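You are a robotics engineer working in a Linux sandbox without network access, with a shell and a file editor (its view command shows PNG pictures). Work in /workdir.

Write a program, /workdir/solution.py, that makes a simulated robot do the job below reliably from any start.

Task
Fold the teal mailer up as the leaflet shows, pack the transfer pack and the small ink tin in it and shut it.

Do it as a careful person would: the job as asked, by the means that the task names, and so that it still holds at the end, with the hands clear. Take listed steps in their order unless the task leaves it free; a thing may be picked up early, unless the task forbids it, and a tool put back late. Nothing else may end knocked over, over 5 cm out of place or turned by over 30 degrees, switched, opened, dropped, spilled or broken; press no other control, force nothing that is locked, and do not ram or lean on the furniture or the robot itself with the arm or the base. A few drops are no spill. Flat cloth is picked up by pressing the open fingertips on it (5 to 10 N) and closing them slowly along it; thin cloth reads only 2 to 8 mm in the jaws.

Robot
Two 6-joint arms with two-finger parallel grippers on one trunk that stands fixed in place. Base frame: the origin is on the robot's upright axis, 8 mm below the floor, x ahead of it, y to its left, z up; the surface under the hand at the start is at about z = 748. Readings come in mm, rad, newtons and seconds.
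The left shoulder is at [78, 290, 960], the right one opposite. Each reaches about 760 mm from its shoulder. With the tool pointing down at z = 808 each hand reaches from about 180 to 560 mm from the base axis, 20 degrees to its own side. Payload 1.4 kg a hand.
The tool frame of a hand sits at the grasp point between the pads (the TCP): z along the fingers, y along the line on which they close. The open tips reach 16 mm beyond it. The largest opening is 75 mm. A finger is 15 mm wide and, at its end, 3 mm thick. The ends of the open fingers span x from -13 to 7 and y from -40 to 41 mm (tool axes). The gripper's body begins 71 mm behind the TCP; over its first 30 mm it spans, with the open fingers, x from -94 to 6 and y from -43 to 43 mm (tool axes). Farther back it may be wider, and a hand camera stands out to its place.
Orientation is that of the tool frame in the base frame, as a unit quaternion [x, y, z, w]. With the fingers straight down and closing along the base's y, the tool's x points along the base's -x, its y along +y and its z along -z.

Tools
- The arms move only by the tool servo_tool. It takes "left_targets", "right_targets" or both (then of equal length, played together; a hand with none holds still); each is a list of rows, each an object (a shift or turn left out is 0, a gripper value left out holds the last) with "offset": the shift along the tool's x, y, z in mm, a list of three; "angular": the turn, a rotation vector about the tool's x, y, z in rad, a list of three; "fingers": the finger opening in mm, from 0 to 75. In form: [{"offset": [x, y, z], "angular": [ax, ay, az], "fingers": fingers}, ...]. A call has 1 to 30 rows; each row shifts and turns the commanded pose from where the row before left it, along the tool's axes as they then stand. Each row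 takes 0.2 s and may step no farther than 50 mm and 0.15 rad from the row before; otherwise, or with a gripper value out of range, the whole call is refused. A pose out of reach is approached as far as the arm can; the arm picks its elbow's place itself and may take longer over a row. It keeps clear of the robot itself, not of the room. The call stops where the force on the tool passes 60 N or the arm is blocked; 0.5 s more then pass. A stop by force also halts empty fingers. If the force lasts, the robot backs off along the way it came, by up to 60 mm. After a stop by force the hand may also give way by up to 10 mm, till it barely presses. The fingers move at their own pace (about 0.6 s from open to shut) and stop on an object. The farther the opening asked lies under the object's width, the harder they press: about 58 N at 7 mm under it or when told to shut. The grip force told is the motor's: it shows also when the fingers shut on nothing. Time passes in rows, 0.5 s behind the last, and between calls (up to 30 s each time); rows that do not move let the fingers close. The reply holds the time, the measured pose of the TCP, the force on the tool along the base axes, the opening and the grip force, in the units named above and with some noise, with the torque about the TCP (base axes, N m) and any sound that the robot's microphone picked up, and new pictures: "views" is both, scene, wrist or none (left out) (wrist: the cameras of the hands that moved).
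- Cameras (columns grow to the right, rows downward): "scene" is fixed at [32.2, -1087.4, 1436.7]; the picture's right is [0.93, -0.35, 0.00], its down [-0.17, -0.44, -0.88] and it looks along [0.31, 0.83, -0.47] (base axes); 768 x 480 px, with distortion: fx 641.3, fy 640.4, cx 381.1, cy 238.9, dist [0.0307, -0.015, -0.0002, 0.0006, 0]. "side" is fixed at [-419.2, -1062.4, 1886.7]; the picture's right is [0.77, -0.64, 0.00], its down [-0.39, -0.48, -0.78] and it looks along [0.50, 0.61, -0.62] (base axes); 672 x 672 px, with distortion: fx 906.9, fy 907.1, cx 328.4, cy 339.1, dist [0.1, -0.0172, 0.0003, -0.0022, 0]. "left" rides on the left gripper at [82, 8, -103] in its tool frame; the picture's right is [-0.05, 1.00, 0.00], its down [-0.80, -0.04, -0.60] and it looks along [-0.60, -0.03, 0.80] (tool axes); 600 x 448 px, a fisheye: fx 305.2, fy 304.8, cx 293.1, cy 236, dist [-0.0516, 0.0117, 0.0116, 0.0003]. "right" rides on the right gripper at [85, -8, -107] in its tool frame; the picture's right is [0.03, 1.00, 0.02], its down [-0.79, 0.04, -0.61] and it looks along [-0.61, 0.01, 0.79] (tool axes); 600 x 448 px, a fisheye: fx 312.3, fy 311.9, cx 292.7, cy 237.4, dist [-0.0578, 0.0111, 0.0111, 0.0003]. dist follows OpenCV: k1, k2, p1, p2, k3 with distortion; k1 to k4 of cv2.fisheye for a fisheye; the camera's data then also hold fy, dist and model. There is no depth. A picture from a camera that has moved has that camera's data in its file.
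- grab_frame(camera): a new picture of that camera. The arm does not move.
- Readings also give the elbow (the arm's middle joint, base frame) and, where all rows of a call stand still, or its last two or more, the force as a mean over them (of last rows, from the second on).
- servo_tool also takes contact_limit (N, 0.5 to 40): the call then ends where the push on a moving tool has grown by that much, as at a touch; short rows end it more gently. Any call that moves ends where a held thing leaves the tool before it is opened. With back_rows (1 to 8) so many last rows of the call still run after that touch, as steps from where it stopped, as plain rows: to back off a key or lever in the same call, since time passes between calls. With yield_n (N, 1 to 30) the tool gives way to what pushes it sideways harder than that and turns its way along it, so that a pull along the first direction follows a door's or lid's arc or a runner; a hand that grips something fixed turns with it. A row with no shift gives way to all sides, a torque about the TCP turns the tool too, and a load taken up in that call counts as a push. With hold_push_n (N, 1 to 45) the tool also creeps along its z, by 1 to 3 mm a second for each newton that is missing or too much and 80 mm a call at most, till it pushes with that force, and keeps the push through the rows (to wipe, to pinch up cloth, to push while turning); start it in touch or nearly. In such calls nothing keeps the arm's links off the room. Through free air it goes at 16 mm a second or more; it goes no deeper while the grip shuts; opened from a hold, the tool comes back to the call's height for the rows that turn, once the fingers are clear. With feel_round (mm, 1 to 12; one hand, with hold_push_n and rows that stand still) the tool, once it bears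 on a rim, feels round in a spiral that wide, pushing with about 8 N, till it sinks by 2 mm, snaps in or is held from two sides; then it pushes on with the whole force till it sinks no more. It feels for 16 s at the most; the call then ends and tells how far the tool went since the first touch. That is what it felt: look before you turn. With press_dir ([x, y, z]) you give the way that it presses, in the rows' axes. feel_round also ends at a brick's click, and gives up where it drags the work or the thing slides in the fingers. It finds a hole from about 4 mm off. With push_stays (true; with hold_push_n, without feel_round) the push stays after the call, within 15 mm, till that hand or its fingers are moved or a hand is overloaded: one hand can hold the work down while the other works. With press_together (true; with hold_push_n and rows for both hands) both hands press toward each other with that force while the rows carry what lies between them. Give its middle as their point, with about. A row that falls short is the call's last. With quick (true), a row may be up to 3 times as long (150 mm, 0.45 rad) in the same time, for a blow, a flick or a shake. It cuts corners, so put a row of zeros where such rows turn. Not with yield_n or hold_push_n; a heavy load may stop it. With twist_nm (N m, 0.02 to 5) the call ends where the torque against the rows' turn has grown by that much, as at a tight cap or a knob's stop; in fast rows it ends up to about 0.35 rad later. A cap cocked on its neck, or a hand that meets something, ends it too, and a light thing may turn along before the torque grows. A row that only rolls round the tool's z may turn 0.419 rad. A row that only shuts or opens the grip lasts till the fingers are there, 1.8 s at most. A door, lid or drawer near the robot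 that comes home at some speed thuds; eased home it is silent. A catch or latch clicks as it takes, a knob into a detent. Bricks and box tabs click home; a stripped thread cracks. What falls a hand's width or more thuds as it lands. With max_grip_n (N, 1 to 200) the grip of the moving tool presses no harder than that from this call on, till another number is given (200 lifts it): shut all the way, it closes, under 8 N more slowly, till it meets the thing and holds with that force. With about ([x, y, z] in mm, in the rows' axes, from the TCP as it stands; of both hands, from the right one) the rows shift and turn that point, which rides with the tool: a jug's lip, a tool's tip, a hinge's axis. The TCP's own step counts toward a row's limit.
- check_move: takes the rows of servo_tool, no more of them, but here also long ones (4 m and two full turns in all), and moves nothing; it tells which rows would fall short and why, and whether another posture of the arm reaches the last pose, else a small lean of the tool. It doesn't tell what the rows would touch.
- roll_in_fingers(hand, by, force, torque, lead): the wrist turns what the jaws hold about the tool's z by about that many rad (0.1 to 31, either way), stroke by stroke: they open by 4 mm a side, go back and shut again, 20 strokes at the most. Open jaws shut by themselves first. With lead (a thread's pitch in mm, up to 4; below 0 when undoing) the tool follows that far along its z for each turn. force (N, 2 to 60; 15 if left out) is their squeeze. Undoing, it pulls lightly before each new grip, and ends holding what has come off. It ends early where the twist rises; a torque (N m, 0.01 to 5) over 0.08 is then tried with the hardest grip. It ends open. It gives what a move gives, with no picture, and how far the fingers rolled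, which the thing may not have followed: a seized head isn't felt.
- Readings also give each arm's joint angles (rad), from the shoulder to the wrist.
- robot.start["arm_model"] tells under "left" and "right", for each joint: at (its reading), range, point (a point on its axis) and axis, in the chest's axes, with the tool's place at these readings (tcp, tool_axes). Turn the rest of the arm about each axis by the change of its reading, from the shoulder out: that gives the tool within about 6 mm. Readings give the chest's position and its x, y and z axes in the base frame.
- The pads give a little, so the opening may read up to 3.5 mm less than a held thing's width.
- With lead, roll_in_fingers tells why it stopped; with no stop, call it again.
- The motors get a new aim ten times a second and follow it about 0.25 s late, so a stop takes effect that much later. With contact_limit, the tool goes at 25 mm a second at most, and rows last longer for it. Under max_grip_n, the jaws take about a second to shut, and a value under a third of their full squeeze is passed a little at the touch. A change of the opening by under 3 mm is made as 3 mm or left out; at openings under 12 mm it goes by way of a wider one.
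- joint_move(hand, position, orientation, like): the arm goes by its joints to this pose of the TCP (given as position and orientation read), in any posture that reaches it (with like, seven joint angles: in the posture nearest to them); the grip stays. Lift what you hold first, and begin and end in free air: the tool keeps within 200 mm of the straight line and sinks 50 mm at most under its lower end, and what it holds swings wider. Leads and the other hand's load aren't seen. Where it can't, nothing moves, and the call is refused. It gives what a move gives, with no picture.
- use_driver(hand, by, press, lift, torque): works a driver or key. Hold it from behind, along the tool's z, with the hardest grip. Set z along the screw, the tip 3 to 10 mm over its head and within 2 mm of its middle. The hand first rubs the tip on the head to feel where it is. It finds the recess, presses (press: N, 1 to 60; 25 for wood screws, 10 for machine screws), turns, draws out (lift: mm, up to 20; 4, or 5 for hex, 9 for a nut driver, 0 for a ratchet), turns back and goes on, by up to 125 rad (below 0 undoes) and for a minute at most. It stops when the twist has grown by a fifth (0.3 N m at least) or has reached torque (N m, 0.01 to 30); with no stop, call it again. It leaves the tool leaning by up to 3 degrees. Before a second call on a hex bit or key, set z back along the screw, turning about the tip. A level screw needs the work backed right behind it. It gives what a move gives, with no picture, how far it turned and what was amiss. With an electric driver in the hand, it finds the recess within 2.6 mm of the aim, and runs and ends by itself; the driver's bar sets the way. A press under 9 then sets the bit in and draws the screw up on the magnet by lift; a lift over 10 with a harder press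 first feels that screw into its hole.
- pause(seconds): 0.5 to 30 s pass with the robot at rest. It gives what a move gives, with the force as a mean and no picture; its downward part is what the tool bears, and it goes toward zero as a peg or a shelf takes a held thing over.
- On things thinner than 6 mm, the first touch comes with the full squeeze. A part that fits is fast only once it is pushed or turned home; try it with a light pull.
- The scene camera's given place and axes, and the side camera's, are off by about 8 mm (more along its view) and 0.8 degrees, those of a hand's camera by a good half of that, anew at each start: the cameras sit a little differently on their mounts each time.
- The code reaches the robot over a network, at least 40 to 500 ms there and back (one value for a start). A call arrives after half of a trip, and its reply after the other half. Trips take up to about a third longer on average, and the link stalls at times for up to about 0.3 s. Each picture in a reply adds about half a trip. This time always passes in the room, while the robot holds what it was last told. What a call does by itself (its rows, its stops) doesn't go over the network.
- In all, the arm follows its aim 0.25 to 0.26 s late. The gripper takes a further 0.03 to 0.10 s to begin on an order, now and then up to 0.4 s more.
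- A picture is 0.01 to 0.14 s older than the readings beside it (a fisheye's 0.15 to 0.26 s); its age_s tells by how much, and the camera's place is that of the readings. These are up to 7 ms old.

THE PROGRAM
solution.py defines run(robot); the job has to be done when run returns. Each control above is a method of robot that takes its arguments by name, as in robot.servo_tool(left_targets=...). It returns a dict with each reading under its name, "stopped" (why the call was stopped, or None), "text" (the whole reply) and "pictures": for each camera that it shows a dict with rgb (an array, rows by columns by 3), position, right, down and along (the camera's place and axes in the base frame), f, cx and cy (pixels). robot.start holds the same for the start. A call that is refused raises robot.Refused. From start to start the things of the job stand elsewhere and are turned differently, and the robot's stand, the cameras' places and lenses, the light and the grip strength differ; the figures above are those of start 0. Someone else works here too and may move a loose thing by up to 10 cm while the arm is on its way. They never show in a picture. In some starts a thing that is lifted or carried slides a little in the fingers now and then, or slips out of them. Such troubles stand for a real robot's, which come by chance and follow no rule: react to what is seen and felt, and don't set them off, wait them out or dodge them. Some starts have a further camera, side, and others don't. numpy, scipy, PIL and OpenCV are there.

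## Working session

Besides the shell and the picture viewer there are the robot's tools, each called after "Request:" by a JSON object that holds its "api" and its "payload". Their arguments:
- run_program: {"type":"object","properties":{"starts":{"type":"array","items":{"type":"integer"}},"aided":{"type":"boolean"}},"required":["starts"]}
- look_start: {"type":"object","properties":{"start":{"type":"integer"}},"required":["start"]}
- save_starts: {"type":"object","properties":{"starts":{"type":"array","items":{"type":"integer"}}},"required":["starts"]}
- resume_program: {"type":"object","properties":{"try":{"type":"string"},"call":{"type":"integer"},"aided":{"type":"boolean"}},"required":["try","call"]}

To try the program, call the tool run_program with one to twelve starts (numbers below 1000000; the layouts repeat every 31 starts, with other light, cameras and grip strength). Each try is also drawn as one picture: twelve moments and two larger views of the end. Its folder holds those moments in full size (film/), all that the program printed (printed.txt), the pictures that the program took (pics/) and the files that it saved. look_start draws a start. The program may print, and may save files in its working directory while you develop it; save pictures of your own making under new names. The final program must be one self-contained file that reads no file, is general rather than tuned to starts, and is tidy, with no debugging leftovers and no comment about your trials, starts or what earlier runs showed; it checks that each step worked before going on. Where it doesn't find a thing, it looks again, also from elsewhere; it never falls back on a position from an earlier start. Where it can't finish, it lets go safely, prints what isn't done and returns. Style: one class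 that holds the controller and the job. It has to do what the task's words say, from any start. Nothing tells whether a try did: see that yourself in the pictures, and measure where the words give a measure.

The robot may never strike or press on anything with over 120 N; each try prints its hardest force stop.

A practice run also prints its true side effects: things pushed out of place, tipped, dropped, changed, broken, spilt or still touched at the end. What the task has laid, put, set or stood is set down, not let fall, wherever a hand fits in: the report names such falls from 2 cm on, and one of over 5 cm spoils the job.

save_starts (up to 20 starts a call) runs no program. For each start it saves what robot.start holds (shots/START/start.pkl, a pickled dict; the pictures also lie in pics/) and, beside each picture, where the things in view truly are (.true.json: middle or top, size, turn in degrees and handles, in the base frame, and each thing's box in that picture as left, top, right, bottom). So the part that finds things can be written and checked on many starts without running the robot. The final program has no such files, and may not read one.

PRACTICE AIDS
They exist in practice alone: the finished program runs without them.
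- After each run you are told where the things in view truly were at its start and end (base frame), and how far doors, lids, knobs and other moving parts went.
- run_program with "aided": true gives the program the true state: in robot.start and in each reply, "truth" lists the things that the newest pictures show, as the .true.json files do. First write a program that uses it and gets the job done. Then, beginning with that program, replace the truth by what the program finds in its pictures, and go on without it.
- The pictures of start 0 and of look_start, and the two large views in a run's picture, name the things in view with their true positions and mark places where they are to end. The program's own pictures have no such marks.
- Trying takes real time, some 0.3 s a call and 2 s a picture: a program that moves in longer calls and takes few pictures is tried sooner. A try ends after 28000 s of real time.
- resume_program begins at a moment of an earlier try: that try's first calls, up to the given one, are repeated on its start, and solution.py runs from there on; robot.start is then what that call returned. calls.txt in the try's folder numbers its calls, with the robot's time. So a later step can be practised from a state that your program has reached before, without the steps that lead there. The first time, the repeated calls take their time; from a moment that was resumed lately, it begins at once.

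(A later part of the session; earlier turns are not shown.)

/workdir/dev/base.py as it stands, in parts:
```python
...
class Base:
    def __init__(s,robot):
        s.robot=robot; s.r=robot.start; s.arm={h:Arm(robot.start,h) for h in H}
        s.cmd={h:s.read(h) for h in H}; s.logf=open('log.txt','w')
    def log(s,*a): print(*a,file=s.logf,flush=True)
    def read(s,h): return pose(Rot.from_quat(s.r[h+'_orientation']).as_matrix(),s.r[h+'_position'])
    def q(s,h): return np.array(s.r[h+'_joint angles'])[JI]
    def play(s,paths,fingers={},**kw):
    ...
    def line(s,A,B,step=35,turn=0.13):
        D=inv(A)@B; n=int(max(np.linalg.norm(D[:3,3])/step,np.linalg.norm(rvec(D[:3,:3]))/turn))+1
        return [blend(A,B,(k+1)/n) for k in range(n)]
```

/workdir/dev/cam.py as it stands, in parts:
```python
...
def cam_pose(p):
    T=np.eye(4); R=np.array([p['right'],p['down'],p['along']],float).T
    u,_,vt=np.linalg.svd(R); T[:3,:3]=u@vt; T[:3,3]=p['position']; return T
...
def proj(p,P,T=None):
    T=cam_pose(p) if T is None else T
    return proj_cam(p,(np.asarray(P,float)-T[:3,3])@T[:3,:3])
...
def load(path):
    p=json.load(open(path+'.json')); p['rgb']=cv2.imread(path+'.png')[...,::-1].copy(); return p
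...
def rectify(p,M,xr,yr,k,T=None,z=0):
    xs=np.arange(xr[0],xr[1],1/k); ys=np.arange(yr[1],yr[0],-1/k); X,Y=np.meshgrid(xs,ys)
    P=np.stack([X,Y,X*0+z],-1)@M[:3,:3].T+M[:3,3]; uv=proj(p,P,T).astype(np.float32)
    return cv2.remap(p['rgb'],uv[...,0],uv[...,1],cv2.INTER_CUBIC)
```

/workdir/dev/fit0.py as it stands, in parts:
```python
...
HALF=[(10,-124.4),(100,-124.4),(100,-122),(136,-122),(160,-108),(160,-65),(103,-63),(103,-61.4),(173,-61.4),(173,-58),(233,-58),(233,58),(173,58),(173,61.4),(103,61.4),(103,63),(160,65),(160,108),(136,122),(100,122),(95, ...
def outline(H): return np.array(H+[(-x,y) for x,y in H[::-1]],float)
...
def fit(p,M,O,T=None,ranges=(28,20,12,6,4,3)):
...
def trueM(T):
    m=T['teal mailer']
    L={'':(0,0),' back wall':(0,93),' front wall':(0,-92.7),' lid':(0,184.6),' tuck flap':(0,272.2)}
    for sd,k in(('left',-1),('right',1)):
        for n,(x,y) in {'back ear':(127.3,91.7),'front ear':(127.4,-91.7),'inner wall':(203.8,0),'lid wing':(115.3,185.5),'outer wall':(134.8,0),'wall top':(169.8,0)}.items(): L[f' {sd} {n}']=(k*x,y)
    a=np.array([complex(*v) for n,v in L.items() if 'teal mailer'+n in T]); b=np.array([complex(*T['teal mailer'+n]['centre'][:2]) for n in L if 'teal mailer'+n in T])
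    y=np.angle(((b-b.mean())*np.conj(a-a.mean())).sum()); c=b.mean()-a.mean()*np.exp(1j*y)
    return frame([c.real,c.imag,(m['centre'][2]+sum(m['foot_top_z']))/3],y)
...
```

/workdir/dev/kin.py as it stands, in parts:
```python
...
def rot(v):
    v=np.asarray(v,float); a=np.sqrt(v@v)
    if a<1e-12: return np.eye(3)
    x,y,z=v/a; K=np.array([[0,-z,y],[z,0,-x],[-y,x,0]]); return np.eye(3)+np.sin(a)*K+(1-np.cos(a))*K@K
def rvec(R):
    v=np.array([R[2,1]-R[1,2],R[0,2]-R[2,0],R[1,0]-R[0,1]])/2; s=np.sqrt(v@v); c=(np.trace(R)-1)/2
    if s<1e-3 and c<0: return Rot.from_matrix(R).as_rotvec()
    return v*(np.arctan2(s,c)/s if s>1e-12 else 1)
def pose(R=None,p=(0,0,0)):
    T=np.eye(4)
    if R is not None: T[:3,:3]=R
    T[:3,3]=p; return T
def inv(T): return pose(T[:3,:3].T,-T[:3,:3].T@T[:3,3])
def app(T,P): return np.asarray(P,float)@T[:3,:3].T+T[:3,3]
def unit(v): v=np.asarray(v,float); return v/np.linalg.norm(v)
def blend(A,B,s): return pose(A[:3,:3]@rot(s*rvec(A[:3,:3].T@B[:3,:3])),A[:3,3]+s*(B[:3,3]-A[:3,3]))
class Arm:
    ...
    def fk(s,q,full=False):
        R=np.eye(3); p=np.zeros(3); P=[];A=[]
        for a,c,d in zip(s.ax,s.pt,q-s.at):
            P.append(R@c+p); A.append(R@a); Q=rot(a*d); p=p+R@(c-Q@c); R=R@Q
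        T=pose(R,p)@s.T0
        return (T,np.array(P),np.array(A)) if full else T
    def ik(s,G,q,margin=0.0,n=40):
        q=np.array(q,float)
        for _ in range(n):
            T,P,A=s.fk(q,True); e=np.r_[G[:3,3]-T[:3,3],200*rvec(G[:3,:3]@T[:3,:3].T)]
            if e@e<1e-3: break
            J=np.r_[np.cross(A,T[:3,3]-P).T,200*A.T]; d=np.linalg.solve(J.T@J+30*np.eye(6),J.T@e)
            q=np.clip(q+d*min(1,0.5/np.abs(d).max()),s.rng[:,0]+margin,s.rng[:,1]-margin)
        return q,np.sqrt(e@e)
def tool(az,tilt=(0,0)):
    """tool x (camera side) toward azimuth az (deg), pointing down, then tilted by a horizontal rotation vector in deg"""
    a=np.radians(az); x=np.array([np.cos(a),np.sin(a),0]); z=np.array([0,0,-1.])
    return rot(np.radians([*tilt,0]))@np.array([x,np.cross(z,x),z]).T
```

```bash
cd /workdir; head -8 runs/004_start8/log.txt; head -8 runs/004_start25/log.txt; python3 - <<'E'
import re
s=open('dev/fit0.py').read()
s=re.sub(r"HALF=.*","HALF=[(11,-124.4),(99.8,-124.4),(99.8,-122.5),(131,-120),(157,-106.5),(157,-68),(153,-64.5),(103,-64.5),(103,-61.4),(166.2,-61.4),(166.2,-58),(173,-58),(234,-55),(234,55),(173,58),(166.2,58),(166.2,61.4),(103,61.4),(103,64.5),(153,64.5),(157,68),(157,106.5),(131,120),(99.8,122.5),(92,128),(105,132),(118,141.5),(132,157),(146.5,178),(146.5,220),(92,238),(92,244),(88.5,244),(88.5,284),(84,296),(72,301)]",s,1)
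open('dev/fit0.py','w').write(s)
E
cat > dev/c1.py <<'E'
import sys
from fit0 import *; from kin import *
for run in sys.argv[1:]:
    st,data=pickle.load(open(f'runs/{run}/data.pkl','rb')); M=trueM({t['name']:t for t in st['truth']})
    out=[];E={}
    for d in data:
        h=d['h']; r=d['r']; p=r['pictures'][h]; Tr=pose(Rot.from_quat(r[h+'_orientation']).as_matrix(),r[h+'_position'])
        T,fr,med=fit(p,M,outline(HALF),ranges=(40,28,20,12,8,6,4,3))
        out.append(dict(h=h,T=T,T0=cam_pose(p),Tr=Tr,q=np.array(r[h+'_joint angles'])[JI],cmd=d['cmd'],fr=fr,med=med,F=r[h+'_contact_force']))
    print([(round(o['fr'],2).item(),round(float(o['med']),2)) for o in out[:12]])
    pickle.dump((st,M,out),open(f'runs/{run}/fit.pkl','wb'))
E
python3 dev/c1.py 004_start8 004_start25
cat > dev/c2.py <<'E'
import sys
from fit0 import *; from kin import *
np.set_printoptions(suppress=True,linewidth=200,precision=2)
for run in sys.argv[1:]:
  st,M,out=pickle.load(open(f'runs/{run}/fit.pkl','rb'))
  for h in('left','right'):
    arm=Arm(st,h); D=[o for o in out if o['h']==h]; B={k:[] for k in('off','cam','grav','back','base','gain','geo','sin')}; y=[]
    for i,o in enumerate(D):
        if o['fr']<0.3 or o['med']>0.5 or i==0: continue
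        T,P,A=arm.fk(o['q'],True); c=o['Tr'][:3,3]; E=o['T']@inv(o['T0'])
        y.append(np.r_[app(E,c)-c,150*rvec(E[:3,:3])])
        tw=lambda A,P:np.r_[np.cross(A,c-P).T,150*A.T]*np.pi/180
        J=tw(A,P); Rc=o['T0'][:3,:3]; B['off'].append(J)
        B['cam'].append(np.c_[tw(Rc.T,o['T0'][:3,3]),np.r_[Rc,np.zeros((3,3))]])
        B['base'].append(np.c_[tw(np.eye(3)[:2],P[0]),np.r_[np.eye(3),np.zeros((3,3))]])
        ms=[(1,1.4,(P[1]+P[2])/2),(2,1.0,(P[2]+P[3])/2),(3,.47,(P[3]+P[4])/2),(4,.4,P[5]),(5,.6,app(T,[-44,0,-100]))]
        g=np.array([sum(m*np.cross(x-P[j],[0,0,-9.81e-3])@A[j] for k,m,x in ms if k>=j) for j in range(6)])
        B['grav'].append((J*g)[:,1:5])
        qc,_=arm.ik(o['cmd'],o['q']); qp,_=arm.ik(blend(D[i-1]['cmd'],o['cmd'],0.9),qc)
        B['back'].append(J*np.sign(qc-qp)); B['gain'].append(J*(o['q']-arm.at))
        B['sin'].append(np.c_[J*np.sin(o['q']-arm.at),J*(np.cos(o['q']-arm.at)-1)])
        u=[unit(P[2]-P[1]),unit(P[3]-P[2])]
        B['geo'].append(np.c_[np.r_[np.array(u).T,np.zeros((3,2))],tw(np.array(u),P[[2,3]]),tw(np.cross(u,A[1]),P[[2,3]])])
    y=np.concatenate(y); print(run,h,len(y)//6,'raw',np.sqrt((y.reshape(-1,6)**2).mean(0)))
    for ks in(['cam'],['off','cam'],['off','cam','grav'],['off','cam','base'],['off','cam','grav','back'],['off','cam','grav','gain'],['off','cam','grav','geo'],['off','cam','grav','base'],['off','cam','grav','base','sin','back','geo']):
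        X=np.concatenate([np.concatenate(B[k]) for k in ks],1); x=np.linalg.solve(X.T@X+0.05*np.eye(X.shape[1]),X.T@y)
        print('  ',ks,np.sqrt(((y-X@x).reshape(-1,6)**2).mean(0)), x if ks[-1] in('back',) else '')
E
python3 dev/c2.py 004_start8 004_start25
```

```text
left [-0.3  2.6  2.7] [-0.004 -0.012  0.012  0.    -0.006 -0.006] fk [ 0.1 -0.6 -0.4] [-1.2, 2.0, 0.9]
left [ 0.2  1.4 -2.3] [-0.001  0.004 -0.001  0.002  0.007  0.003] fk [-0.2  0.2  0.2] [-1.4, 1.3, 0.8]
left [2.  0.4 6.3] [-0.006 -0.027  0.031 -0.021 -0.009 -0.009] fk [ 0.1 -0.2  0.2] [-2.4, 5.5, -0.2]
left [-0.2  0.3 -4. ] [-0.     0.014 -0.005 -0.001  0.001  0.007] fk [ 0.2 -0.4  0.1] [0.5, -1.0, -0.4]
left [2.  2.4 0.7] [-0.002 -0.046  0.084 -0.047  0.009 -0.005] fk [0.5 0.5 0.4] [-4.6, 2.8, 0.8]
left [-0.  -0.  -6.4] [-0.002  0.011  0.008 -0.015 -0.008 -0.001] fk [-0.3  0.3 -0.1] [4.0, -4.1, -0.3]
left [ 2.4 -3.3  4.5] [ 0.001 -0.014 -0.001 -0.007 -0.001  0.002] fk [-0.  -0.4  0.1] [-2.5, 1.2, 0.7]
left [-1.2  2.5 -6.4] [-0.003  0.014 -0.003  0.003 -0.003  0.008] fk [ 0.  -0.3  0. ] [3.2, -3.8, -1.7]
left [0.1 2.3 4. ] [-0.002 -0.019  0.019 -0.01   0.011  0.007] fk [-0.2 -0.2 -0.4] [-3.8, 1.4, -0.5]
left [-0.6  0.3  3. ] [-0.002 -0.006 -0.001  0.006 -0.008  0.003] fk [-0.1  0.1 -0.3] [-2.4, 3.3, -0.2]
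left [0.5 0.8 0.6] [-0.003  0.001 -0.002  0.003 -0.004 -0.004] fk [-0.2 -0.2 -0.5] [-3.1, 5.6, -0.4]
left [ 0.3 -1.8 -3.2] [ 0.005  0.016 -0.011 -0.001  0.005  0.013] fk [ 0.3 -0.5  0.2] [2.3, -1.9, -0.6]
left [-0.3  1.4  2.1] [ 0.    -0.027  0.044 -0.024  0.006 -0.003] fk [ 0.1 -0.1 -0.4] [1.0, 0.3, -0.6]
left [-3.1  1.7 -7. ] [-0.002  0.01   0.009 -0.004 -0.008  0.01 ] fk [ 0.1 -0.3 -0.2] [2.1, -3.1, -0.7]
left [-2.5  1.8 -5.3] [ 0.005  0.015 -0.001  0.     0.008 -0.004] fk [ 0.4  0.4 -0. ] [-0.6, 0.8, -0.5]
left [-1.2  1.3 -6.3] [-0.002  0.017 -0.005  0.004 -0.002  0.008] fk [-0.5  0.3 -0.4] [1.8, -1.7, -1.9]
[(0.51, 0.28), (0.43, 0.35), (0.39, 0.22), (0.53, 0.23), (0.39, 0.18), (0.53, 0.24), (0.39, 0.3), (0.32, 0.2), (0.54, 0.22), (0.35, 0.18), (0.36, 0.27), (0.31, 0.24)]
[(0.55, 0.23), (0.4, 0.38), (0.57, 0.33), (0.54, 0.32), (0.37, 0.16), (0.32, 0.2), (0.26, 0.23), (0.39, 0.28), (0.58, 0.27), (0.48, 0.21), (0.4, 0.28), (0.39, 0.21)]
004_start8 left 35 raw [ 4.59  8.09 10.75  2.86  5.25  0.85]
   ['cam'] [4.03 6.86 3.7  3.2  4.09 1.14] 
   ['off', 'cam'] [2.22 1.71 1.59 0.8  1.03 0.63] 
   ['off', 'cam', 'grav'] [1.94 1.4  1.54 1.02 0.86 0.65] 
   ['off', 'cam', 'base'] [2.1  1.38 1.46 0.76 0.95 0.51] 
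   ['off', 'cam', 'grav', 'back'] [1.93 1.14 1.51 0.95 0.88 0.62] [-1.01  1.1  -3.23  2.28 -0.74 -1.23 -0.18  0.25 -0.23  1.49 -0.82  8.46  0.02  0.4   0.64 -0.11 -0.13 -0.02  0.01 -0.05 -0.05  0.  ]
   ['off', 'cam', 'grav', 'gain'] [1.85 1.3  1.52 0.87 0.78 0.63] 
   ['off', 'cam', 'grav', 'geo'] [1.79 1.48 1.55 0.86 0.86 0.53] 
   ['off', 'cam', 'grav', 'base'] [1.93 1.11 1.45 0.69 0.82 0.52] 
   ['off', 'cam', 'grav', 'base', 'sin', 'back', 'geo'] [1.43 0.87 1.26 0.6  0.66 0.37] 
004_start8 right 34 raw [3.53 4.86 3.01 1.55 7.51 5.79]
   ['cam'] [2.93 4.86 2.99 2.79 5.45 1.28] 
   ['off', 'cam'] [1.73 2.23 1.94 1.04 1.37 0.84] 
   ['off', 'cam', 'grav'] [1.57 1.93 1.36 1.14 0.83 0.8 ] 
   ['off', 'cam', 'base'] [1.18 1.2  0.86 0.66 0.71 0.7 ] 
   ['off', 'cam', 'grav', 'back'] [1.53 1.84 1.4  1.12 0.84 0.74] [ 1.21 -3.13  2.13 -3.03  1.23 -1.1   0.17  0.26  0.06  0.14 -1.   -2.53  0.16  0.02  0.77  0.93 -0.03 -0.04 -0.11 -0.05 -0.09 -0.18]
   ['off', 'cam', 'grav', 'gain'] [1.68 1.76 1.32 1.07 0.81 0.77] 
   ['off', 'cam', 'grav', 'geo'] [1.56 1.57 1.3  0.89 0.6  0.88] 
   ['off', 'cam', 'grav', 'base'] [1.04 1.04 0.85 0.43 0.48 0.67] 
   ['off', 'cam', 'grav', 'base', 'sin', 'back', 'geo'] [0.85 0.65 0.75 0.37 0.49 0.5 ] 
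004_start25 left 34 raw [ 3.28  5.12  3.38  4.35  2.87 13.88]
   ['cam'] [2.07 2.8  2.26 1.62 1.48 0.74] 
   ['off', 'cam'] [1.63 1.43 2.09 0.76 1.07 0.52] 
   ['off', 'cam', 'grav'] [1.52 1.3  1.88 0.65 1.01 0.47] 
   ['off', 'cam', 'base'] [1.22 1.21 1.45 0.65 0.82 0.41] 
   ['off', 'cam', 'grav', 'back'] [1.5  1.08 1.84 0.66 0.96 0.47] [-0.47 -2.22  2.07 -1.28 -0.81  2.86  0.11  1.41 -1.81 -0.09 -3.68 -0.92  0.13 -0.06  0.42  1.21 -0.08 -0.13 -0.12 -0.13 -0.06 -0.07]
   ['off', 'cam', 'grav', 'gain'] [1.2  1.21 1.83 0.61 1.   0.45] 
   ['off', 'cam', 'grav', 'geo'] [1.18 1.09 1.78 0.51 0.78 0.41] 
   ['off', 'cam', 'grav', 'base'] [1.23 1.11 1.41 0.57 0.71 0.4 ] 
   ['off', 'cam', 'grav', 'base', 'sin', 'back', 'geo'] [1.03 0.81 0.97 0.43 0.53 0.36] 
004_start25 right 35 raw [4.8  5.34 3.11 2.84 2.44 5.69]
   ['cam'] [1.95 1.76 1.98 2.   1.53 0.8 ] 
   ['off', 'cam'] [1.19 1.25 1.32 0.62 0.96 0.54] 
   ['off', 'cam', 'grav'] [1.08 1.09 1.22 0.5  0.77 0.52] 
   ['off', 'cam', 'base'] [1.09 1.18 1.14 0.61 0.82 0.5 ] 
   ['off', 'cam', 'grav', 'back'] [0.94 0.74 1.22 0.51 0.74 0.35] [-0.02 -1.15  0.55 -1.49 -0.74  0.42  0.16  2.01 -1.86  1.26  1.46  0.48  0.07  0.1   0.6   0.86 -0.14 -0.05 -0.07  0.   -0.06 -0.12]
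   ['off', 'cam', 'grav', 'gain'] [0.86 0.94 1.25 0.53 0.75 0.47] 
   ['off', 'cam', 'grav', 'geo'] [0.91 1.04 1.23 0.45 0.67 0.46] 
   ['off', 'cam', 'grav', 'base'] [0.99 1.02 1.1  0.42 0.68 0.5 ] 
   ['off', 'cam', 'grav', 'base', 'sin', 'back', 'geo'] [0.6  0.64 1.07 0.36 0.6  0.34] <stdin>:3: DeprecationWarning: 'count' is passed as positional argument
```

```bash
cd /workdir; cat >> dev/kin.py <<'E'
def twist(x): return pose(rot(x[:3]),x[3:])
D=np.pi/180
PRIOR=np.r_[np.zeros(6),np.array([.1,.1,.6,.8])*D,np.zeros(12)]
SIGMA=np.r_[[1.8*D]*6,np.array([.07,.1,.2,.4])*D,[.4*D]*2,.01*D,[3.]*3,[.3*D]*3,[2.5]*3]
def gravity(arm,q):
    T,P,A=arm.fk(q,True)
    X=np.array([(P[1]+P[2])/2,(P[2]+P[3])/2,(P[3]+P[4])/2,P[5],app(T,[-44,0,-100])]); m=np.array([1.4,1,.47,.4,.6])
    return np.array([0]+[9.81e-3*(m[j-1:]@(X[j-1:]-P[j]))@[A[j][1],-A[j][0],0] for j in range(1,5)]+[0])
def true_pose(arm,c,q): return twist(c[10:16])@arm.fk(q+c[:6]+np.r_[0,c[6:10],0]*gravity(arm,q))
E
cat > dev/c3.py <<'E'
import sys
from fit0 import *; from kin import *
np.set_printoptions(suppress=True,linewidth=200,precision=2)
ims=[]
for run in sys.argv[1:]:
  st,M,out=pickle.load(open(f'runs/{run}/fit.pkl','rb')); cal={}
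  for h in('left','right'):
    arm=Arm(st,h); Dd=[o for o in out if o['h']==h and o['fr']>.3 and o['med']<.5]
    for o in Dd: o['q']=arm.ik(o['Tr'],o['q'])[0]
    X=inv(Dd[0]['Tr'])@Dd[0]['T0']
    Xs=[inv(o['Tr'])@o['T0'] for o in Dd]; X=pose(Rot.from_matrix([x[:3,:3] for x in Xs]).mean().as_matrix(),np.mean([x[:3,3] for x in Xs],0))
    def res(z):
        c=PRIOR+SIGMA*z; r=[]
        for o in Dd:
            A=true_pose(arm,c,o['q']); B=o['T']@inv(X@twist(c[16:])); r.append(np.r_[A[:3,3]-B[:3,3],200*rvec(A[:3,:3]@B[:3,:3].T)])
        return np.r_[np.ravel(r),z]
    o=least_squares(res,np.zeros(22)); c=PRIOR+SIGMA*o.x; cal[h]=c; cal[h+'X']=X
    print(run,h,np.sqrt((o.fun[:-22].reshape(-1,6)**2).mean(0)),o.x)
    p=st['pictures'][h]; C=X@twist(c[16:]); row=[]
    for y in(-37.5,37.5):
        F=pose(np.array([[1,0,0],[0,0,-1],[0,1,0.]]).T,[0,y,0])
        im=rectify(p,F,(-100,20),(-30,70),4,C)[...,::-1].astype(float); im=(255*(im/255)**.6).astype(np.uint8).copy()
        for x in range(-100,20,10):
            for z in range(-70,31,10): cv2.circle(im,((x+100)*4,(z+70)*4),2 if x==0 or z==0 else 1,(0,0,255),-1)
        row.append(im)
    ims.append(np.vstack(row))
  pickle.dump((cal,M),open(f'runs/{run}/cal.pkl','wb'))
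cv2.imwrite('v/a.png',np.hstack(ims))
E
python3 dev/c3.py 004_start8 004_start25
```

```text
004_start8 left [1.99 1.16 1.4  0.87 1.04 0.73] [-0.17 -0.11 -0.74  1.14 -0.47 -0.15 -0.39  1.12  0.84 -1.02  0.23 -0.56 -0.05  3.34  1.36 -0.69 -0.45 -0.07 -0.25  0.79 -0.51  3.67]
004_start8 right [1.   1.1  0.82 0.59 0.66 0.9 ] [-0.03 -0.14 -0.09 -1.43  0.47 -1.3  -0.65  0.17  0.55  0.41 -0.39 -1.71  0.01  0.37  0.57 -0.11  0.43  0.58  0.33  0.01 -0.54 -1.17]
004_start25 left [1.2  1.18 1.37 0.62 0.93 0.57] [-0.21  0.24  0.05 -0.66 -0.63  2.78 -1.28 -0.42  0.14  0.45  0.19 -1.43 -0.03  1.96  1.87  0.5   0.58  0.73 -0.6   1.88 -1.39  0.24]
004_start25 right [1.04 1.14 1.09 0.49 0.83 0.67] [-0.07 -0.29  0.09 -0.71 -0.56 -1.18 -0.63 -0.22  0.34 -0.01 -0.06 -1.07  0.03  1.7  -0.23 -0.29  0.24  1.23 -0.01  2.42  0.37  0.62]
```

View /workdir/v/a.png

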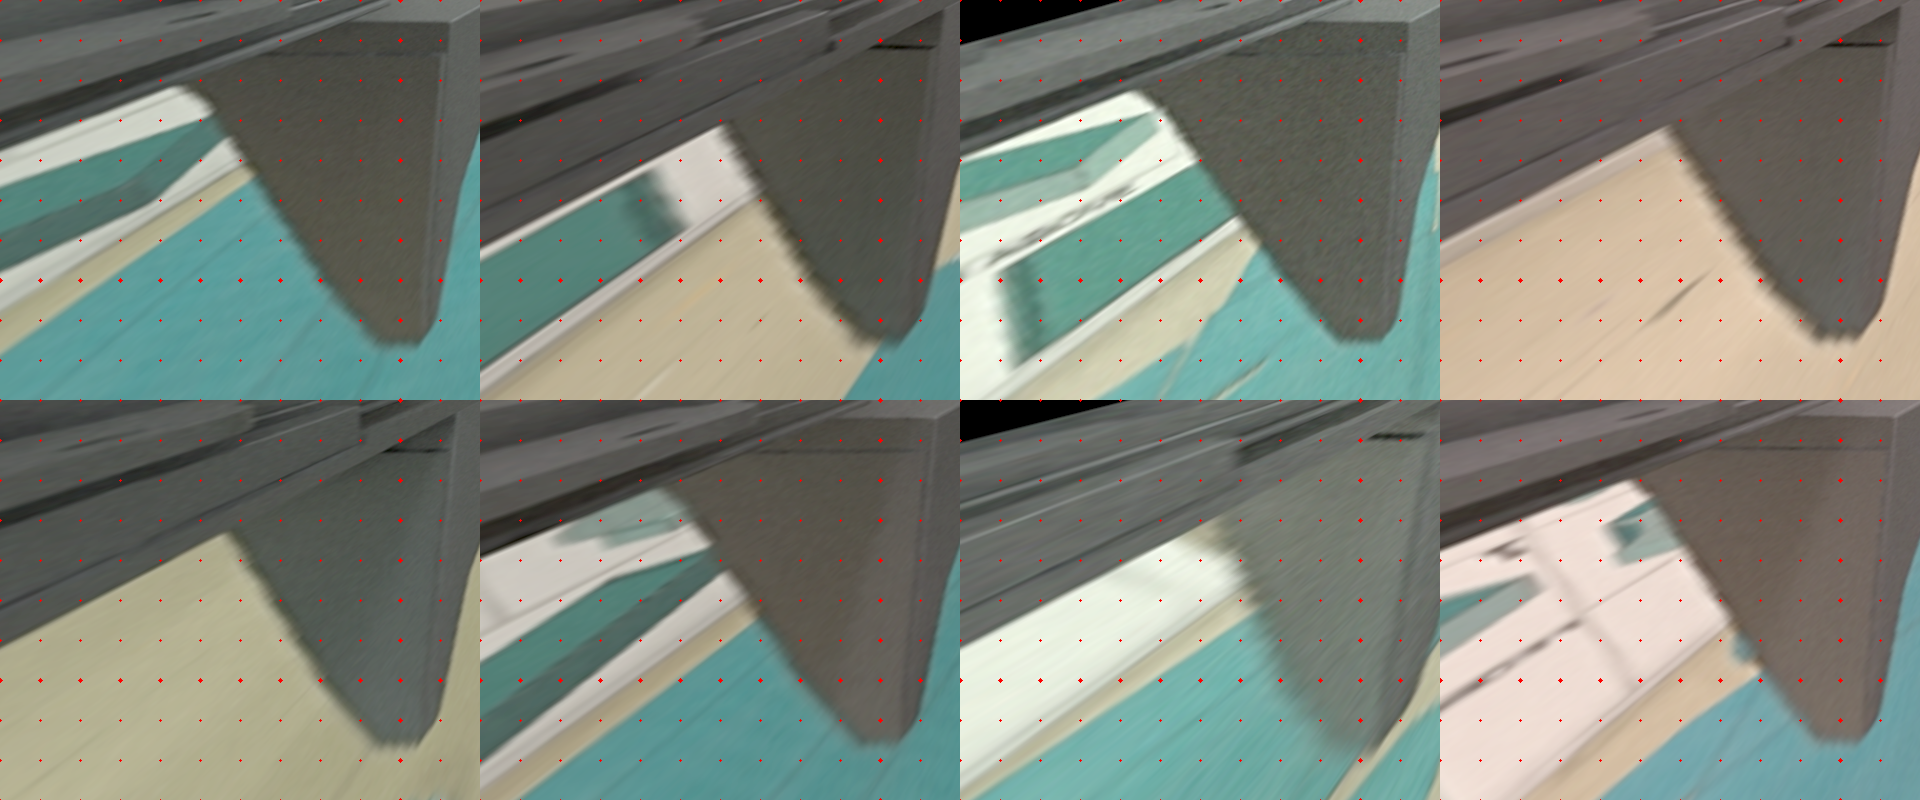

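```bash
cd /workdir; cat > dev/exp.py <<'E'
from base import *
import cv2,os
from cam import proj
np.set_printoptions(suppress=True,linewidth=200,precision=1)
SH={'back wall':'B','front wall':'F','lid':'lid','tuck flap':'tuck'}
for sd in('left','right'):
    for n,k in {'back ear':'be','front ear':'fe','outer wall':'o','wall top':'t','inner wall':'i','lid wing':'w'}.items(): SH[f'{sd} {n}']=sd[0].upper()+k
LAG=np.array([.003,.014,.006,.004,.007,.007])
class Exp(Base):
    def __init__(s,robot,calrun=None,resume=None):
        super().__init__(robot); s.n=0; s.shots=[]; s.ncall=0
        if resume:
            s.__dict__.update(pickle.load(open(f'/workdir/runs/{resume}.pkl','rb')))
        else:
            s.cal,s.M=pickle.load(open(f'/workdir/runs/{calrun}/cal.pkl','rb'))
            s.goal={h:s.now(h) for h in H}; s.qg={h:s.q(h) for h in H}; s.lag={h:np.zeros(6) for h in H}
    def save(s,name):
        pickle.dump({k:getattr(s,k) for k in('cal','M','goal','qg','lag','cmd','arm')},open(name+'.pkl','wb')); s.log('SAVED',name,'clock',s.r['clock'])
    def now(s,h): return true_pose(s.arm[h],s.cal[h],s.arm[h].ik(s.read(h),s.q(h))[0])@pose(None,[0,0,16])
    def tip(s,h): return (inv(s.M)@s.now(h))[:3,3]
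    def nominal(s,h,G):
        a,c=s.arm[h],s.cal[h]; q0=s.qg[h]
        d=lambda q:c[:6]+np.r_[0,c[6:10],0]*gravity(a,q)
        ql,e=a.ik(inv(twist(c[10:16]))@G@pose(None,[0,0,-16]),q0+d(q0),-0.1); q=ql-d(ql)
        if e>1 or (q<a.rng[:,0]).any() or (q>a.rng[:,1]).any(): s.log('UNREACH',h,round(e,1),q.round(2).tolist())
        s.lag[h]=np.clip(s.lag[h]+(q-q0)*2,-LAG,LAG); s.qg[h]=q
        return a.fk(q+s.lag[h])
    def P(s,p,az,tilt=(0,0)): return s.M@pose(tool(az,tilt),p)
    def go(s,left=None,right=None,step=30,turn=.11,lf=None,rf=None,**kw):
        W={h:(g if isinstance(g,list) else [g]) for h,g in(('left',left),('right',right)) if g is not None}; paths={h:[] for h in W}
        for i in range(max(map(len,W.values()))):
            G={h:w[min(i,len(w)-1)] for h,w in W.items()}; n=max(len(s.line(s.goal[h],G[h],step,turn)) for h in W)
            for h in W:
                paths[h]+=[s.nominal(h,blend(s.goal[h],G[h],(k+1)/n)) for k in range(n)]; s.goal[h]=G[h]
        return s.play(paths,{h:f for h,f in(('left',lf),('right',rf)) if f is not None},**kw)
    def look(s,tag,cams=('scene',)):
        T={}
        for c in cams:
            r=s.robot.grab_frame(camera=c); T.update({t['name']:t for t in r['truth']}); p=r['pictures'][c]; im=p['rgb'][...,::-1]
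            if c in('scene','side'):
                u=proj(p,app(s.M,[0,30,60])); k=p['f']/np.linalg.norm(s.M[:3,3]-p['position']); w=500*k
                im=cv2.warpAffine(im,np.array([[w/480,0,u[0]-w/2],[0,w/480,u[1]-w*3/8]]),(480,360),flags=cv2.INTER_CUBIC|cv2.WARP_INVERSE_MAP)
            else: im=cv2.resize(im,(480,360),interpolation=cv2.INTER_AREA)
            im=im.copy(); cv2.putText(im,tag,(5,20),0,.6,(0,0,255),2); s.shots.append(im)
        S=s.shots+[s.shots[0]*0]*(-len(s.shots)%4); cv2.imwrite('m.png',np.vstack([np.hstack(S[i:i+4]) for i in range(0,len(S),4)]))
        a=' '.join(f"{k}={T['teal mailer '+n]['now']:.0f}" for n,k in SH.items() if 'teal mailer '+n in T and abs(T['teal mailer '+n]['now'])>.6)
        m=T.get('teal mailer'); mm=''
        if m: mm=f"box{app(inv(s.M),m['centre']).round(0)} yaw{m['yaw']:.0f} tilt{m['tilt']}"
        s.log(tag,'|',a,'|',mm,*[f"{h[0]}{s.tip(h)} F{(s.M[:3,:3].T@s.r[h+'_contact_force']).round(0)}" for h in H]); s.truth=T
E
python3 - <<'E'
s=open('/workdir/dev/base.py').read()
s=s.replace("s.arm={h:Arm(robot.start,h) for h in H}","s.arm={h:Arm(robot.start,h) for h in H} if 'arm_model' in robot.start else None")
open('/workdir/dev/base.py','w').write(s)
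E
cat > solution.py <<'E'
import sys; sys.path.insert(0,'/workdir/dev')
from exp import *
def run(robot):
    s=Exp(robot,'004_start8'); P=s.P
    s.go(P([-50,0,40],-90,(0,-15)),P([250,0,40],-90,(0,30)),lf=0,rf=0); s.look('above')
    s.go(P([-50,0,-8],-90,(0,-15)),P([250,0,-2],-90,(0,30)),step=10); s.look('down')
    s.go(right=P([232,0,-2],-90,(0,30)),step=4); s.look('push',('scene','right'))
    for a in(5,12,25,50,75,90):
        r=127-min(a,25)*.6
        s.go(right=P([103+r*np.cos(a*D)+3*np.sin(a*D),0,r*np.sin(a*D)],-90,(0,30)),step=5); s.look(f'a{a}')
    s.go(right=P([250,0,110],-90,(0,30)),step=15); s.look('rel')
    s.r=robot.pause(seconds=10); s.look('10s')
E
```

```text
(no output)
```

Request:
{"api": "run_program", "payload": {"starts": [8], "aided": true}}

```text
start 8: the program ran to its end; ended at 33 s after 23 calls; force stops 0; side effects: order box is still touched; picture: runs/005_start8/film.png
truly, at the start (base frame, mm): teal mailer middle [378.0, -43.0, 740.0], turned -82.0 degrees; transfer pack middle [332.0, 269.0, 748.0], turned -17.0 degrees; teal mailer inside top [382.0, -43.0, 742.0], turned -82.0 degrees; small ink tin middle [333.0, -390.0, 749.0], turned 147.0 degrees; teal mailer left wall top middle [356.0, 125.0, 740.0], turned to 0.0 degrees (shut 90.0, open 0.0); teal mailer left outer wall middle [361.0, 90.0, 740.0], turned to 0.0 degrees (shut 90.0, open 0.0); teal mailer left inner wall middle [352.0, 159.0, 740.0], turned to 0.0 degrees (shut 90.0, open 0.0); teal mailer left front ear middle [271.0, 71.0, 740.0], turned to -0.0 degrees (shut 90.0, open 0.0); teal mailer right front ear middle [304.0, -182.0, 740.0], turned to -0.0 degrees (shut 90.0, open 0.0); teal mailer left back ear middle [453.0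, 95.0, 740.0], turned to 0.0 degrees (shut 90.0, open 0.0); teal mailer front wall middle [286.0, -56.0, 740.0], turned to 0.0 degrees (shut 90.0, open 0.0); teal mailer right outer wall middle [396.0, -177.0, 740.0], turned to 0.0 degrees (shut 90.0, open 0.0); teal mailer right wall top middle [401.0, -212.0, 740.0], turned to 0.0 degrees (shut 90.0, open 0.0); teal mailer right inner wall middle [405.0, -246.0, 740.0], turned to 0.0 degrees (shut 90.0, open 0.0); teal mailer back wall middle [471.0, -31.0, 740.0], turned to -0.0 degrees (shut 90.0, open 0.0); teal mailer right back ear middle [486.0, -158.0, 740.0], turned to 0.0 degrees (shut 90.0, open 0.0)
truly, at the end (base frame, mm): teal mailer middle [379.0, -44.0, 740.0], turned -82.0 degrees; transfer pack middle [332.0, 269.0, 748.0], turned -17.0 degrees; teal mailer inside top [383.0, -43.0, 742.0], turned -82.0 degrees; small ink tin middle [333.0, -390.0, 749.0], turned 147.0 degrees; teal mailer left outer wall middle [361.0, 90.0, 740.0], turned to 0.0 degrees (shut 90.0, open 0.0); teal mailer back wall middle [471.0, -32.0, 740.0], turned to -0.0 degrees (shut 90.0, open 0.0); teal mailer front wall middle [287.0, -56.0, 741.0], turned to 0.0 degrees (shut 90.0, open 0.0); teal mailer left wall top middle [356.0, 124.0, 740.0], turned to -0.0 degrees (shut 90.0, open 0.0); teal mailer left back ear middle [453.0, 94.0, 741.0], turned to 0.0 degrees (shut 90.0, open 0.0); teal mailer left front ear middle [271.0, 70.0, 741.0], turned to 0.0 degrees (shut 90.0, open 0.0); teal mailer right inner wall middle [406.0, -246.0, 741.0], turned to -0.0 degrees (shut 90.0, open 0.0); teal mailer left inner wall middle [352.0, 158.0, 740.0], turned to 0.0 degrees (shut 90.0, open 0.0); teal mailer right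 wall top middle [401.0, -212.0, 741.0], turned to -0.0 degrees (shut 90.0, open 0.0); teal mailer right outer wall middle [396.0, -178.0, 741.0], turned to 0.0 degrees (shut 90.0, open 0.0); teal mailer lid middle [561.0, -20.0, 740.0], turned to 0.0 degrees (shut 90.0, open 0.0); teal mailer left lid wing middle [547.0, 95.0, 741.0], turned to 0.0 degrees (shut 90.0, open 0.0)
truly, parts that move: teal mailer left wall top turns from 90 (shut) to 0 (open) degrees: 0 at the start, 0 to 0 on the way, -0 at the end; teal mailer left outer wall turns from 90 (shut) to 0 (open) degrees: 0 at the start, 0 to 0 on the way, 0 at the end; teal mailer left inner wall turns from 90 (shut) to 0 (open) degrees: 0 at the start, 0 to 0 on the way, 0 at the end; teal mailer left front ear turns from 90 (shut) to 0 (open) degrees: -0 at the start, -0 to -0 on the way, 0 at the end; teal mailer right front ear turns from 90 (shut) to 0 (open) degrees: -0 at the start, -0 to -0 on the way, 0 at the end; teal mailer left back ear turns from 90 (shut) to 0 (open) degrees: 0 at the start, 0 to 0 on the way, 0 at the end; teal mailer front wall turns from 90 (shut) to 0 (open) degrees: 0 at the start, 0 to 0 on the way, 0 at the end; teal mailer right outer wall turns from 90 (shut) to 0 (open) degrees: 0 at the start, 0 to 0 on the way, 0 at the end
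```

```bash
cd /workdir; cat runs/005_start8/log.txt
```

```text
above |  | box[-1. -0. -0.] yaw-82 tilt0 l[-51.    0.1  38.5] F[-0.  1.  0.] r[251.2  -0.3  39.8] F[-2. -4.  1.]
down |  | box[-1. -0. -0.] yaw-82 tilt0 l[-50.5  -1.4   1.8] F[-3. -1.  7.] r[251.9  -0.8   0.6] F[-0.  1.  3.]
push |  | box[ 1.  0. -0.] yaw-82 tilt0 l[-50.4  -1.4   1.8] F[-3. -1.  6.] r[236.2   1.7   0.7] F[2. 1. 0.]
a5 |  | box[ 1.  0. -0.] yaw-82 tilt0 l[-50.3  -1.4   1.8] F[-2. -1.  5.] r[227.5  -1.   10.3] F[ 1.  3. -1.]
a12 |  | box[ 1.  0. -0.] yaw-82 tilt0 l[-50.3  -1.4   1.8] F[-3. -2.  6.] r[221.7  -1.1  24. ] F[ 2.  4. -1.]
a25 |  | box[ 1.  0. -0.] yaw-82 tilt0 l[-50.3  -1.4   1.8] F[-2. -1.  7.] r[206.8  -0.2  46.5] F[ 1.  2. -2.]
a50 |  | box[ 1.  0. -0.] yaw-82 tilt0 l[-50.1  -1.3   1.8] F[-2. -1.  6.] r[177.4  -2.2  85.2] F[ 1.  2. -1.]
a75 |  | box[ 1.  0. -0.] yaw-82 tilt0 l[-50.1  -1.3   1.8] F[-2. -1.  6.] r[135.3  -0.5 107.4] F[ 1.  1. -1.]
a90 |  | box[ 1.  0. -0.] yaw-82 tilt0 l[-50.   -1.4   1.8] F[-3. -1.  6.] r[106.6  -0.3 111.2] F[0. 2. 0.]
rel |  | box[ 1.  0. -0.] yaw-82 tilt0 l[-49.9  -1.4   1.8] F[-3. -2.  6.] r[251.3  -1.3 107.6] F[-2. -5.  0.]
10s |  | box[ 1.  0. -0.] yaw-82 tilt0 l[-49.9  -1.4   1.8] F[-2. -0.  6.] r[251.3  -1.  107.9] F[-1. -3.  0.]
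```

View /workdir/runs/005_start8/m.png

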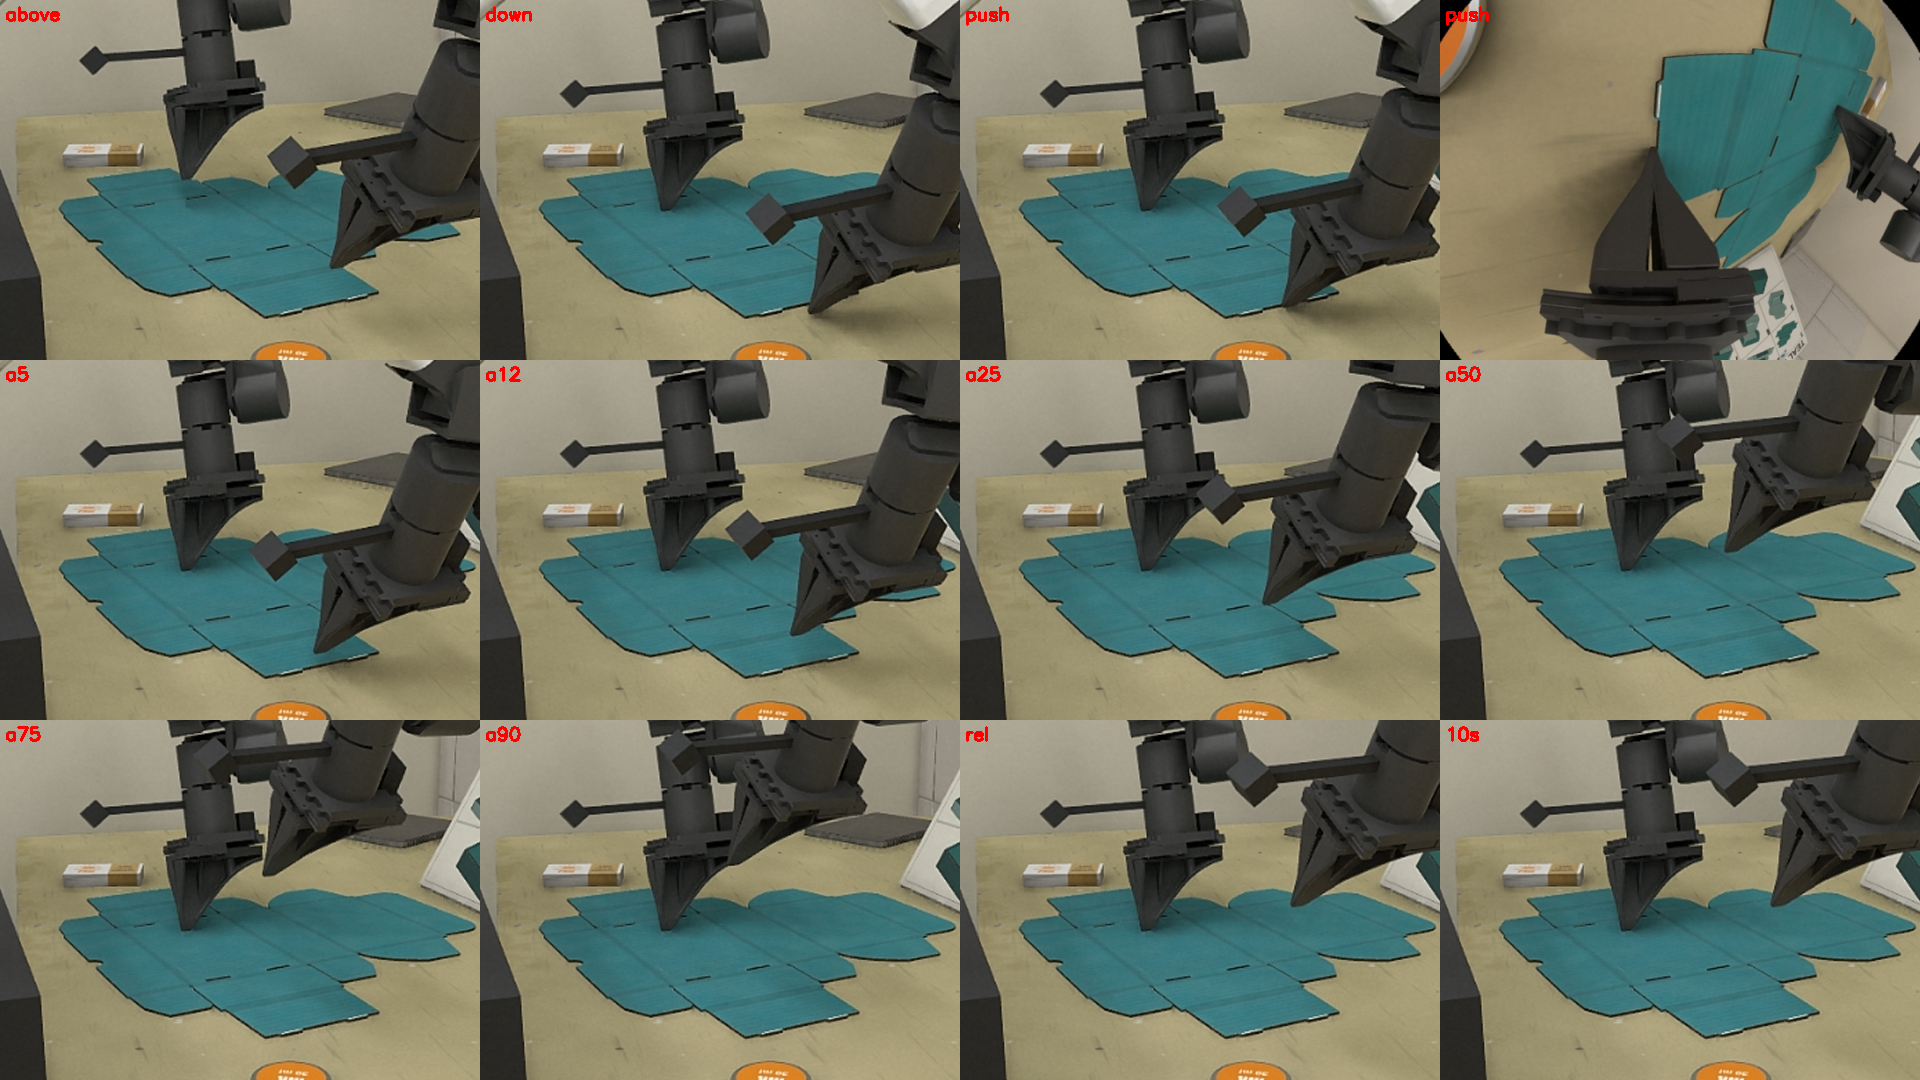

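```bash
cd /workdir; cat > solution.py <<'E'
import sys; sys.path.insert(0,'/workdir/dev')
from exp import *
def run(robot):
    s=Exp(robot,'004_start8'); P=s.P
    s.go(P([-50,0,40],-90,(0,-15)),P([250,0,40],-90,(0,10)),lf=0,rf=0)
    s.go(P([-50,0,-20],-90,(0,-15)),step=10)
    for t,op in((8,0),(30,40)):
        Q=lambda x,z:P([x,0,z],-90,(0,t))@pose(None,[0,op/2,0])
        s.go(right=[Q(250,40),Q(245,-3)],step=10,rf=op)
        s.go(right=Q(228,-3),step=4); s.look('push',('right',))
        for x,z in((227,5),(225,15),(215,35),(190,65)):
            s.go(right=Q(x,z),step=4); s.look(f't{t} z{z}',('scene','right') if z==15 else ('scene',))
    s.go(right=Q(120,100),step=8); s.look('up')
    s.go(right=Q(250,110),step=15); s.look('rel')
    s.r=robot.pause(seconds=10); s.look('10s')
E
```

```text
(no output)
```

Request:
{"api": "run_program", "payload": {"starts": [8], "aided": true}}

```text
start 8: the program ran to its end; ended at 44 s after 32 calls; force stops 0; side effects: order box is still touched; picture: runs/006_start8/film.png
truly, at the start (base frame, mm): teal mailer middle [378.0, -43.0, 740.0], turned -82.0 degrees; transfer pack middle [332.0, 269.0, 748.0], turned -17.0 degrees; teal mailer inside top [382.0, -43.0, 742.0], turned -82.0 degrees; small ink tin middle [333.0, -390.0, 749.0], turned 147.0 degrees; teal mailer left wall top middle [356.0, 125.0, 740.0], turned to 0.0 degrees (shut 90.0, open 0.0); teal mailer left outer wall middle [361.0, 90.0, 740.0], turned to 0.0 degrees (shut 90.0, open 0.0); teal mailer left inner wall middle [352.0, 159.0, 740.0], turned to 0.0 degrees (shut 90.0, open 0.0); teal mailer left front ear middle [271.0, 71.0, 740.0], turned to -0.0 degrees (shut 90.0, open 0.0); teal mailer right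 front ear middle [304.0, -182.0, 740.0], turned to -0.0 degrees (shut 90.0, open 0.0); teal mailer left back ear middle [453.0, 95.0, 740.0], turned to 0.0 degrees (shut 90.0, open 0.0); teal mailer front wall middle [286.0, -56.0, 740.0], turned to 0.0 degrees (shut 90.0, open 0.0); teal mailer right outer wall middle [396.0, -177.0, 740.0], turned to 0.0 degrees (shut 90.0, open 0.0); teal mailer right wall top middle [401.0, -212.0, 740.0], turned to 0.0 degrees (shut 90.0, open 0.0); teal mailer right inner wall middle [405.0, -246.0, 740.0], turned to 0.0 degrees (shut 90.0, open 0.0); teal mailer back wall middle [471.0, -31.0, 740.0], turned to -0.0 degrees (shut 90.0, open 0.0); teal mailer right back ear middle [486.0, -158.0, 740.0], turned to 0.0 degrees (shut 90.0, open 0.0)
truly, at the end (base frame, mm): teal mailer middle [379.0, -44.0, 740.0], turned -82.0 degrees; transfer pack middle [332.0, 269.0, 748.0], turned -17.0 degrees; teal mailer inside top [383.0, -43.0, 742.0], turned -82.0 degrees; small ink tin middle [333.0, -390.0, 749.0], turned 147.0 degrees; teal mailer left outer wall middle [361.0, 90.0, 740.0], turned to 0.0 degrees (shut 90.0, open 0.0); teal mailer right inner wall middle [404.0, -232.0, 784.0], turned to 0.8 degrees (shut 90.0, open 0.0); teal mailer back wall middle [471.0, -32.0, 740.0], turned to 0.0 degrees (shut 90.0, open 0.0); teal mailer front wall middle [287.0, -56.0, 741.0], turned to 0.0 degrees (shut 90.0, open 0.0); teal mailer left wall top middle [356.0, 124.0, 740.0], turned to -0.0 degrees (shut 90.0, open 0.0); teal mailer left back ear middle [453.0, 94.0, 741.0], turned to 0.0 degrees (shut 90.0, open 0.0); teal mailer left front ear middle [271.0, 70.0, 741.0], turned to 0.0 degrees (shut 90.0, open 0.0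); teal mailer right wall top middle [401.0, -209.0, 759.0], turned to 32.1 degrees (shut 90.0, open 0.0); teal mailer left inner wall middle [352.0, 158.0, 740.0], turned to -0.0 degrees (shut 90.0, open 0.0); teal mailer right outer wall middle [396.0, -177.0, 748.0], turned to 14.4 degrees (shut 90.0, open 0.0); teal mailer lid middle [561.0, -20.0, 740.0], turned to -0.0 degrees (shut 90.0, open 0.0); teal mailer left lid wing middle [547.0, 95.0, 741.0], turned to 0.0 degrees (shut 90.0, open 0.0)
truly, parts that move: teal mailer left wall top turns from 90 (shut) to 0 (open) degrees: 0 at the start, 0 to 0 on the way, -0 at the end; teal mailer left outer wall turns from 90 (shut) to 0 (open) degrees: 0 at the start, 0 to 0 on the way, 0 at the end; teal mailer left inner wall turns from 90 (shut) to 0 (open) degrees: 0 at the start, 0 to 0 on the way, -0 at the end; teal mailer left front ear turns from 90 (shut) to 0 (open) degrees: -0 at the start, -0 to -0 on the way, 0 at the end; teal mailer right front ear turns from 90 (shut) to 0 (open) degrees: -0 at the start, -0 to -0 on the way, 0 at the end; teal mailer left back ear turns from 90 (shut) to 0 (open) degrees: 0 at the start, 0 to 0 on the way, 0 at the end; teal mailer front wall turns from 90 (shut) to 0 (open) degrees: 0 at the start, 0 to 0 on the way, 0 at the end; teal mailer right outer wall turns from 90 (shut) to 0 (open) degrees: 0 at the start, 0 to 40 on the way, 14.4 at the end
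```

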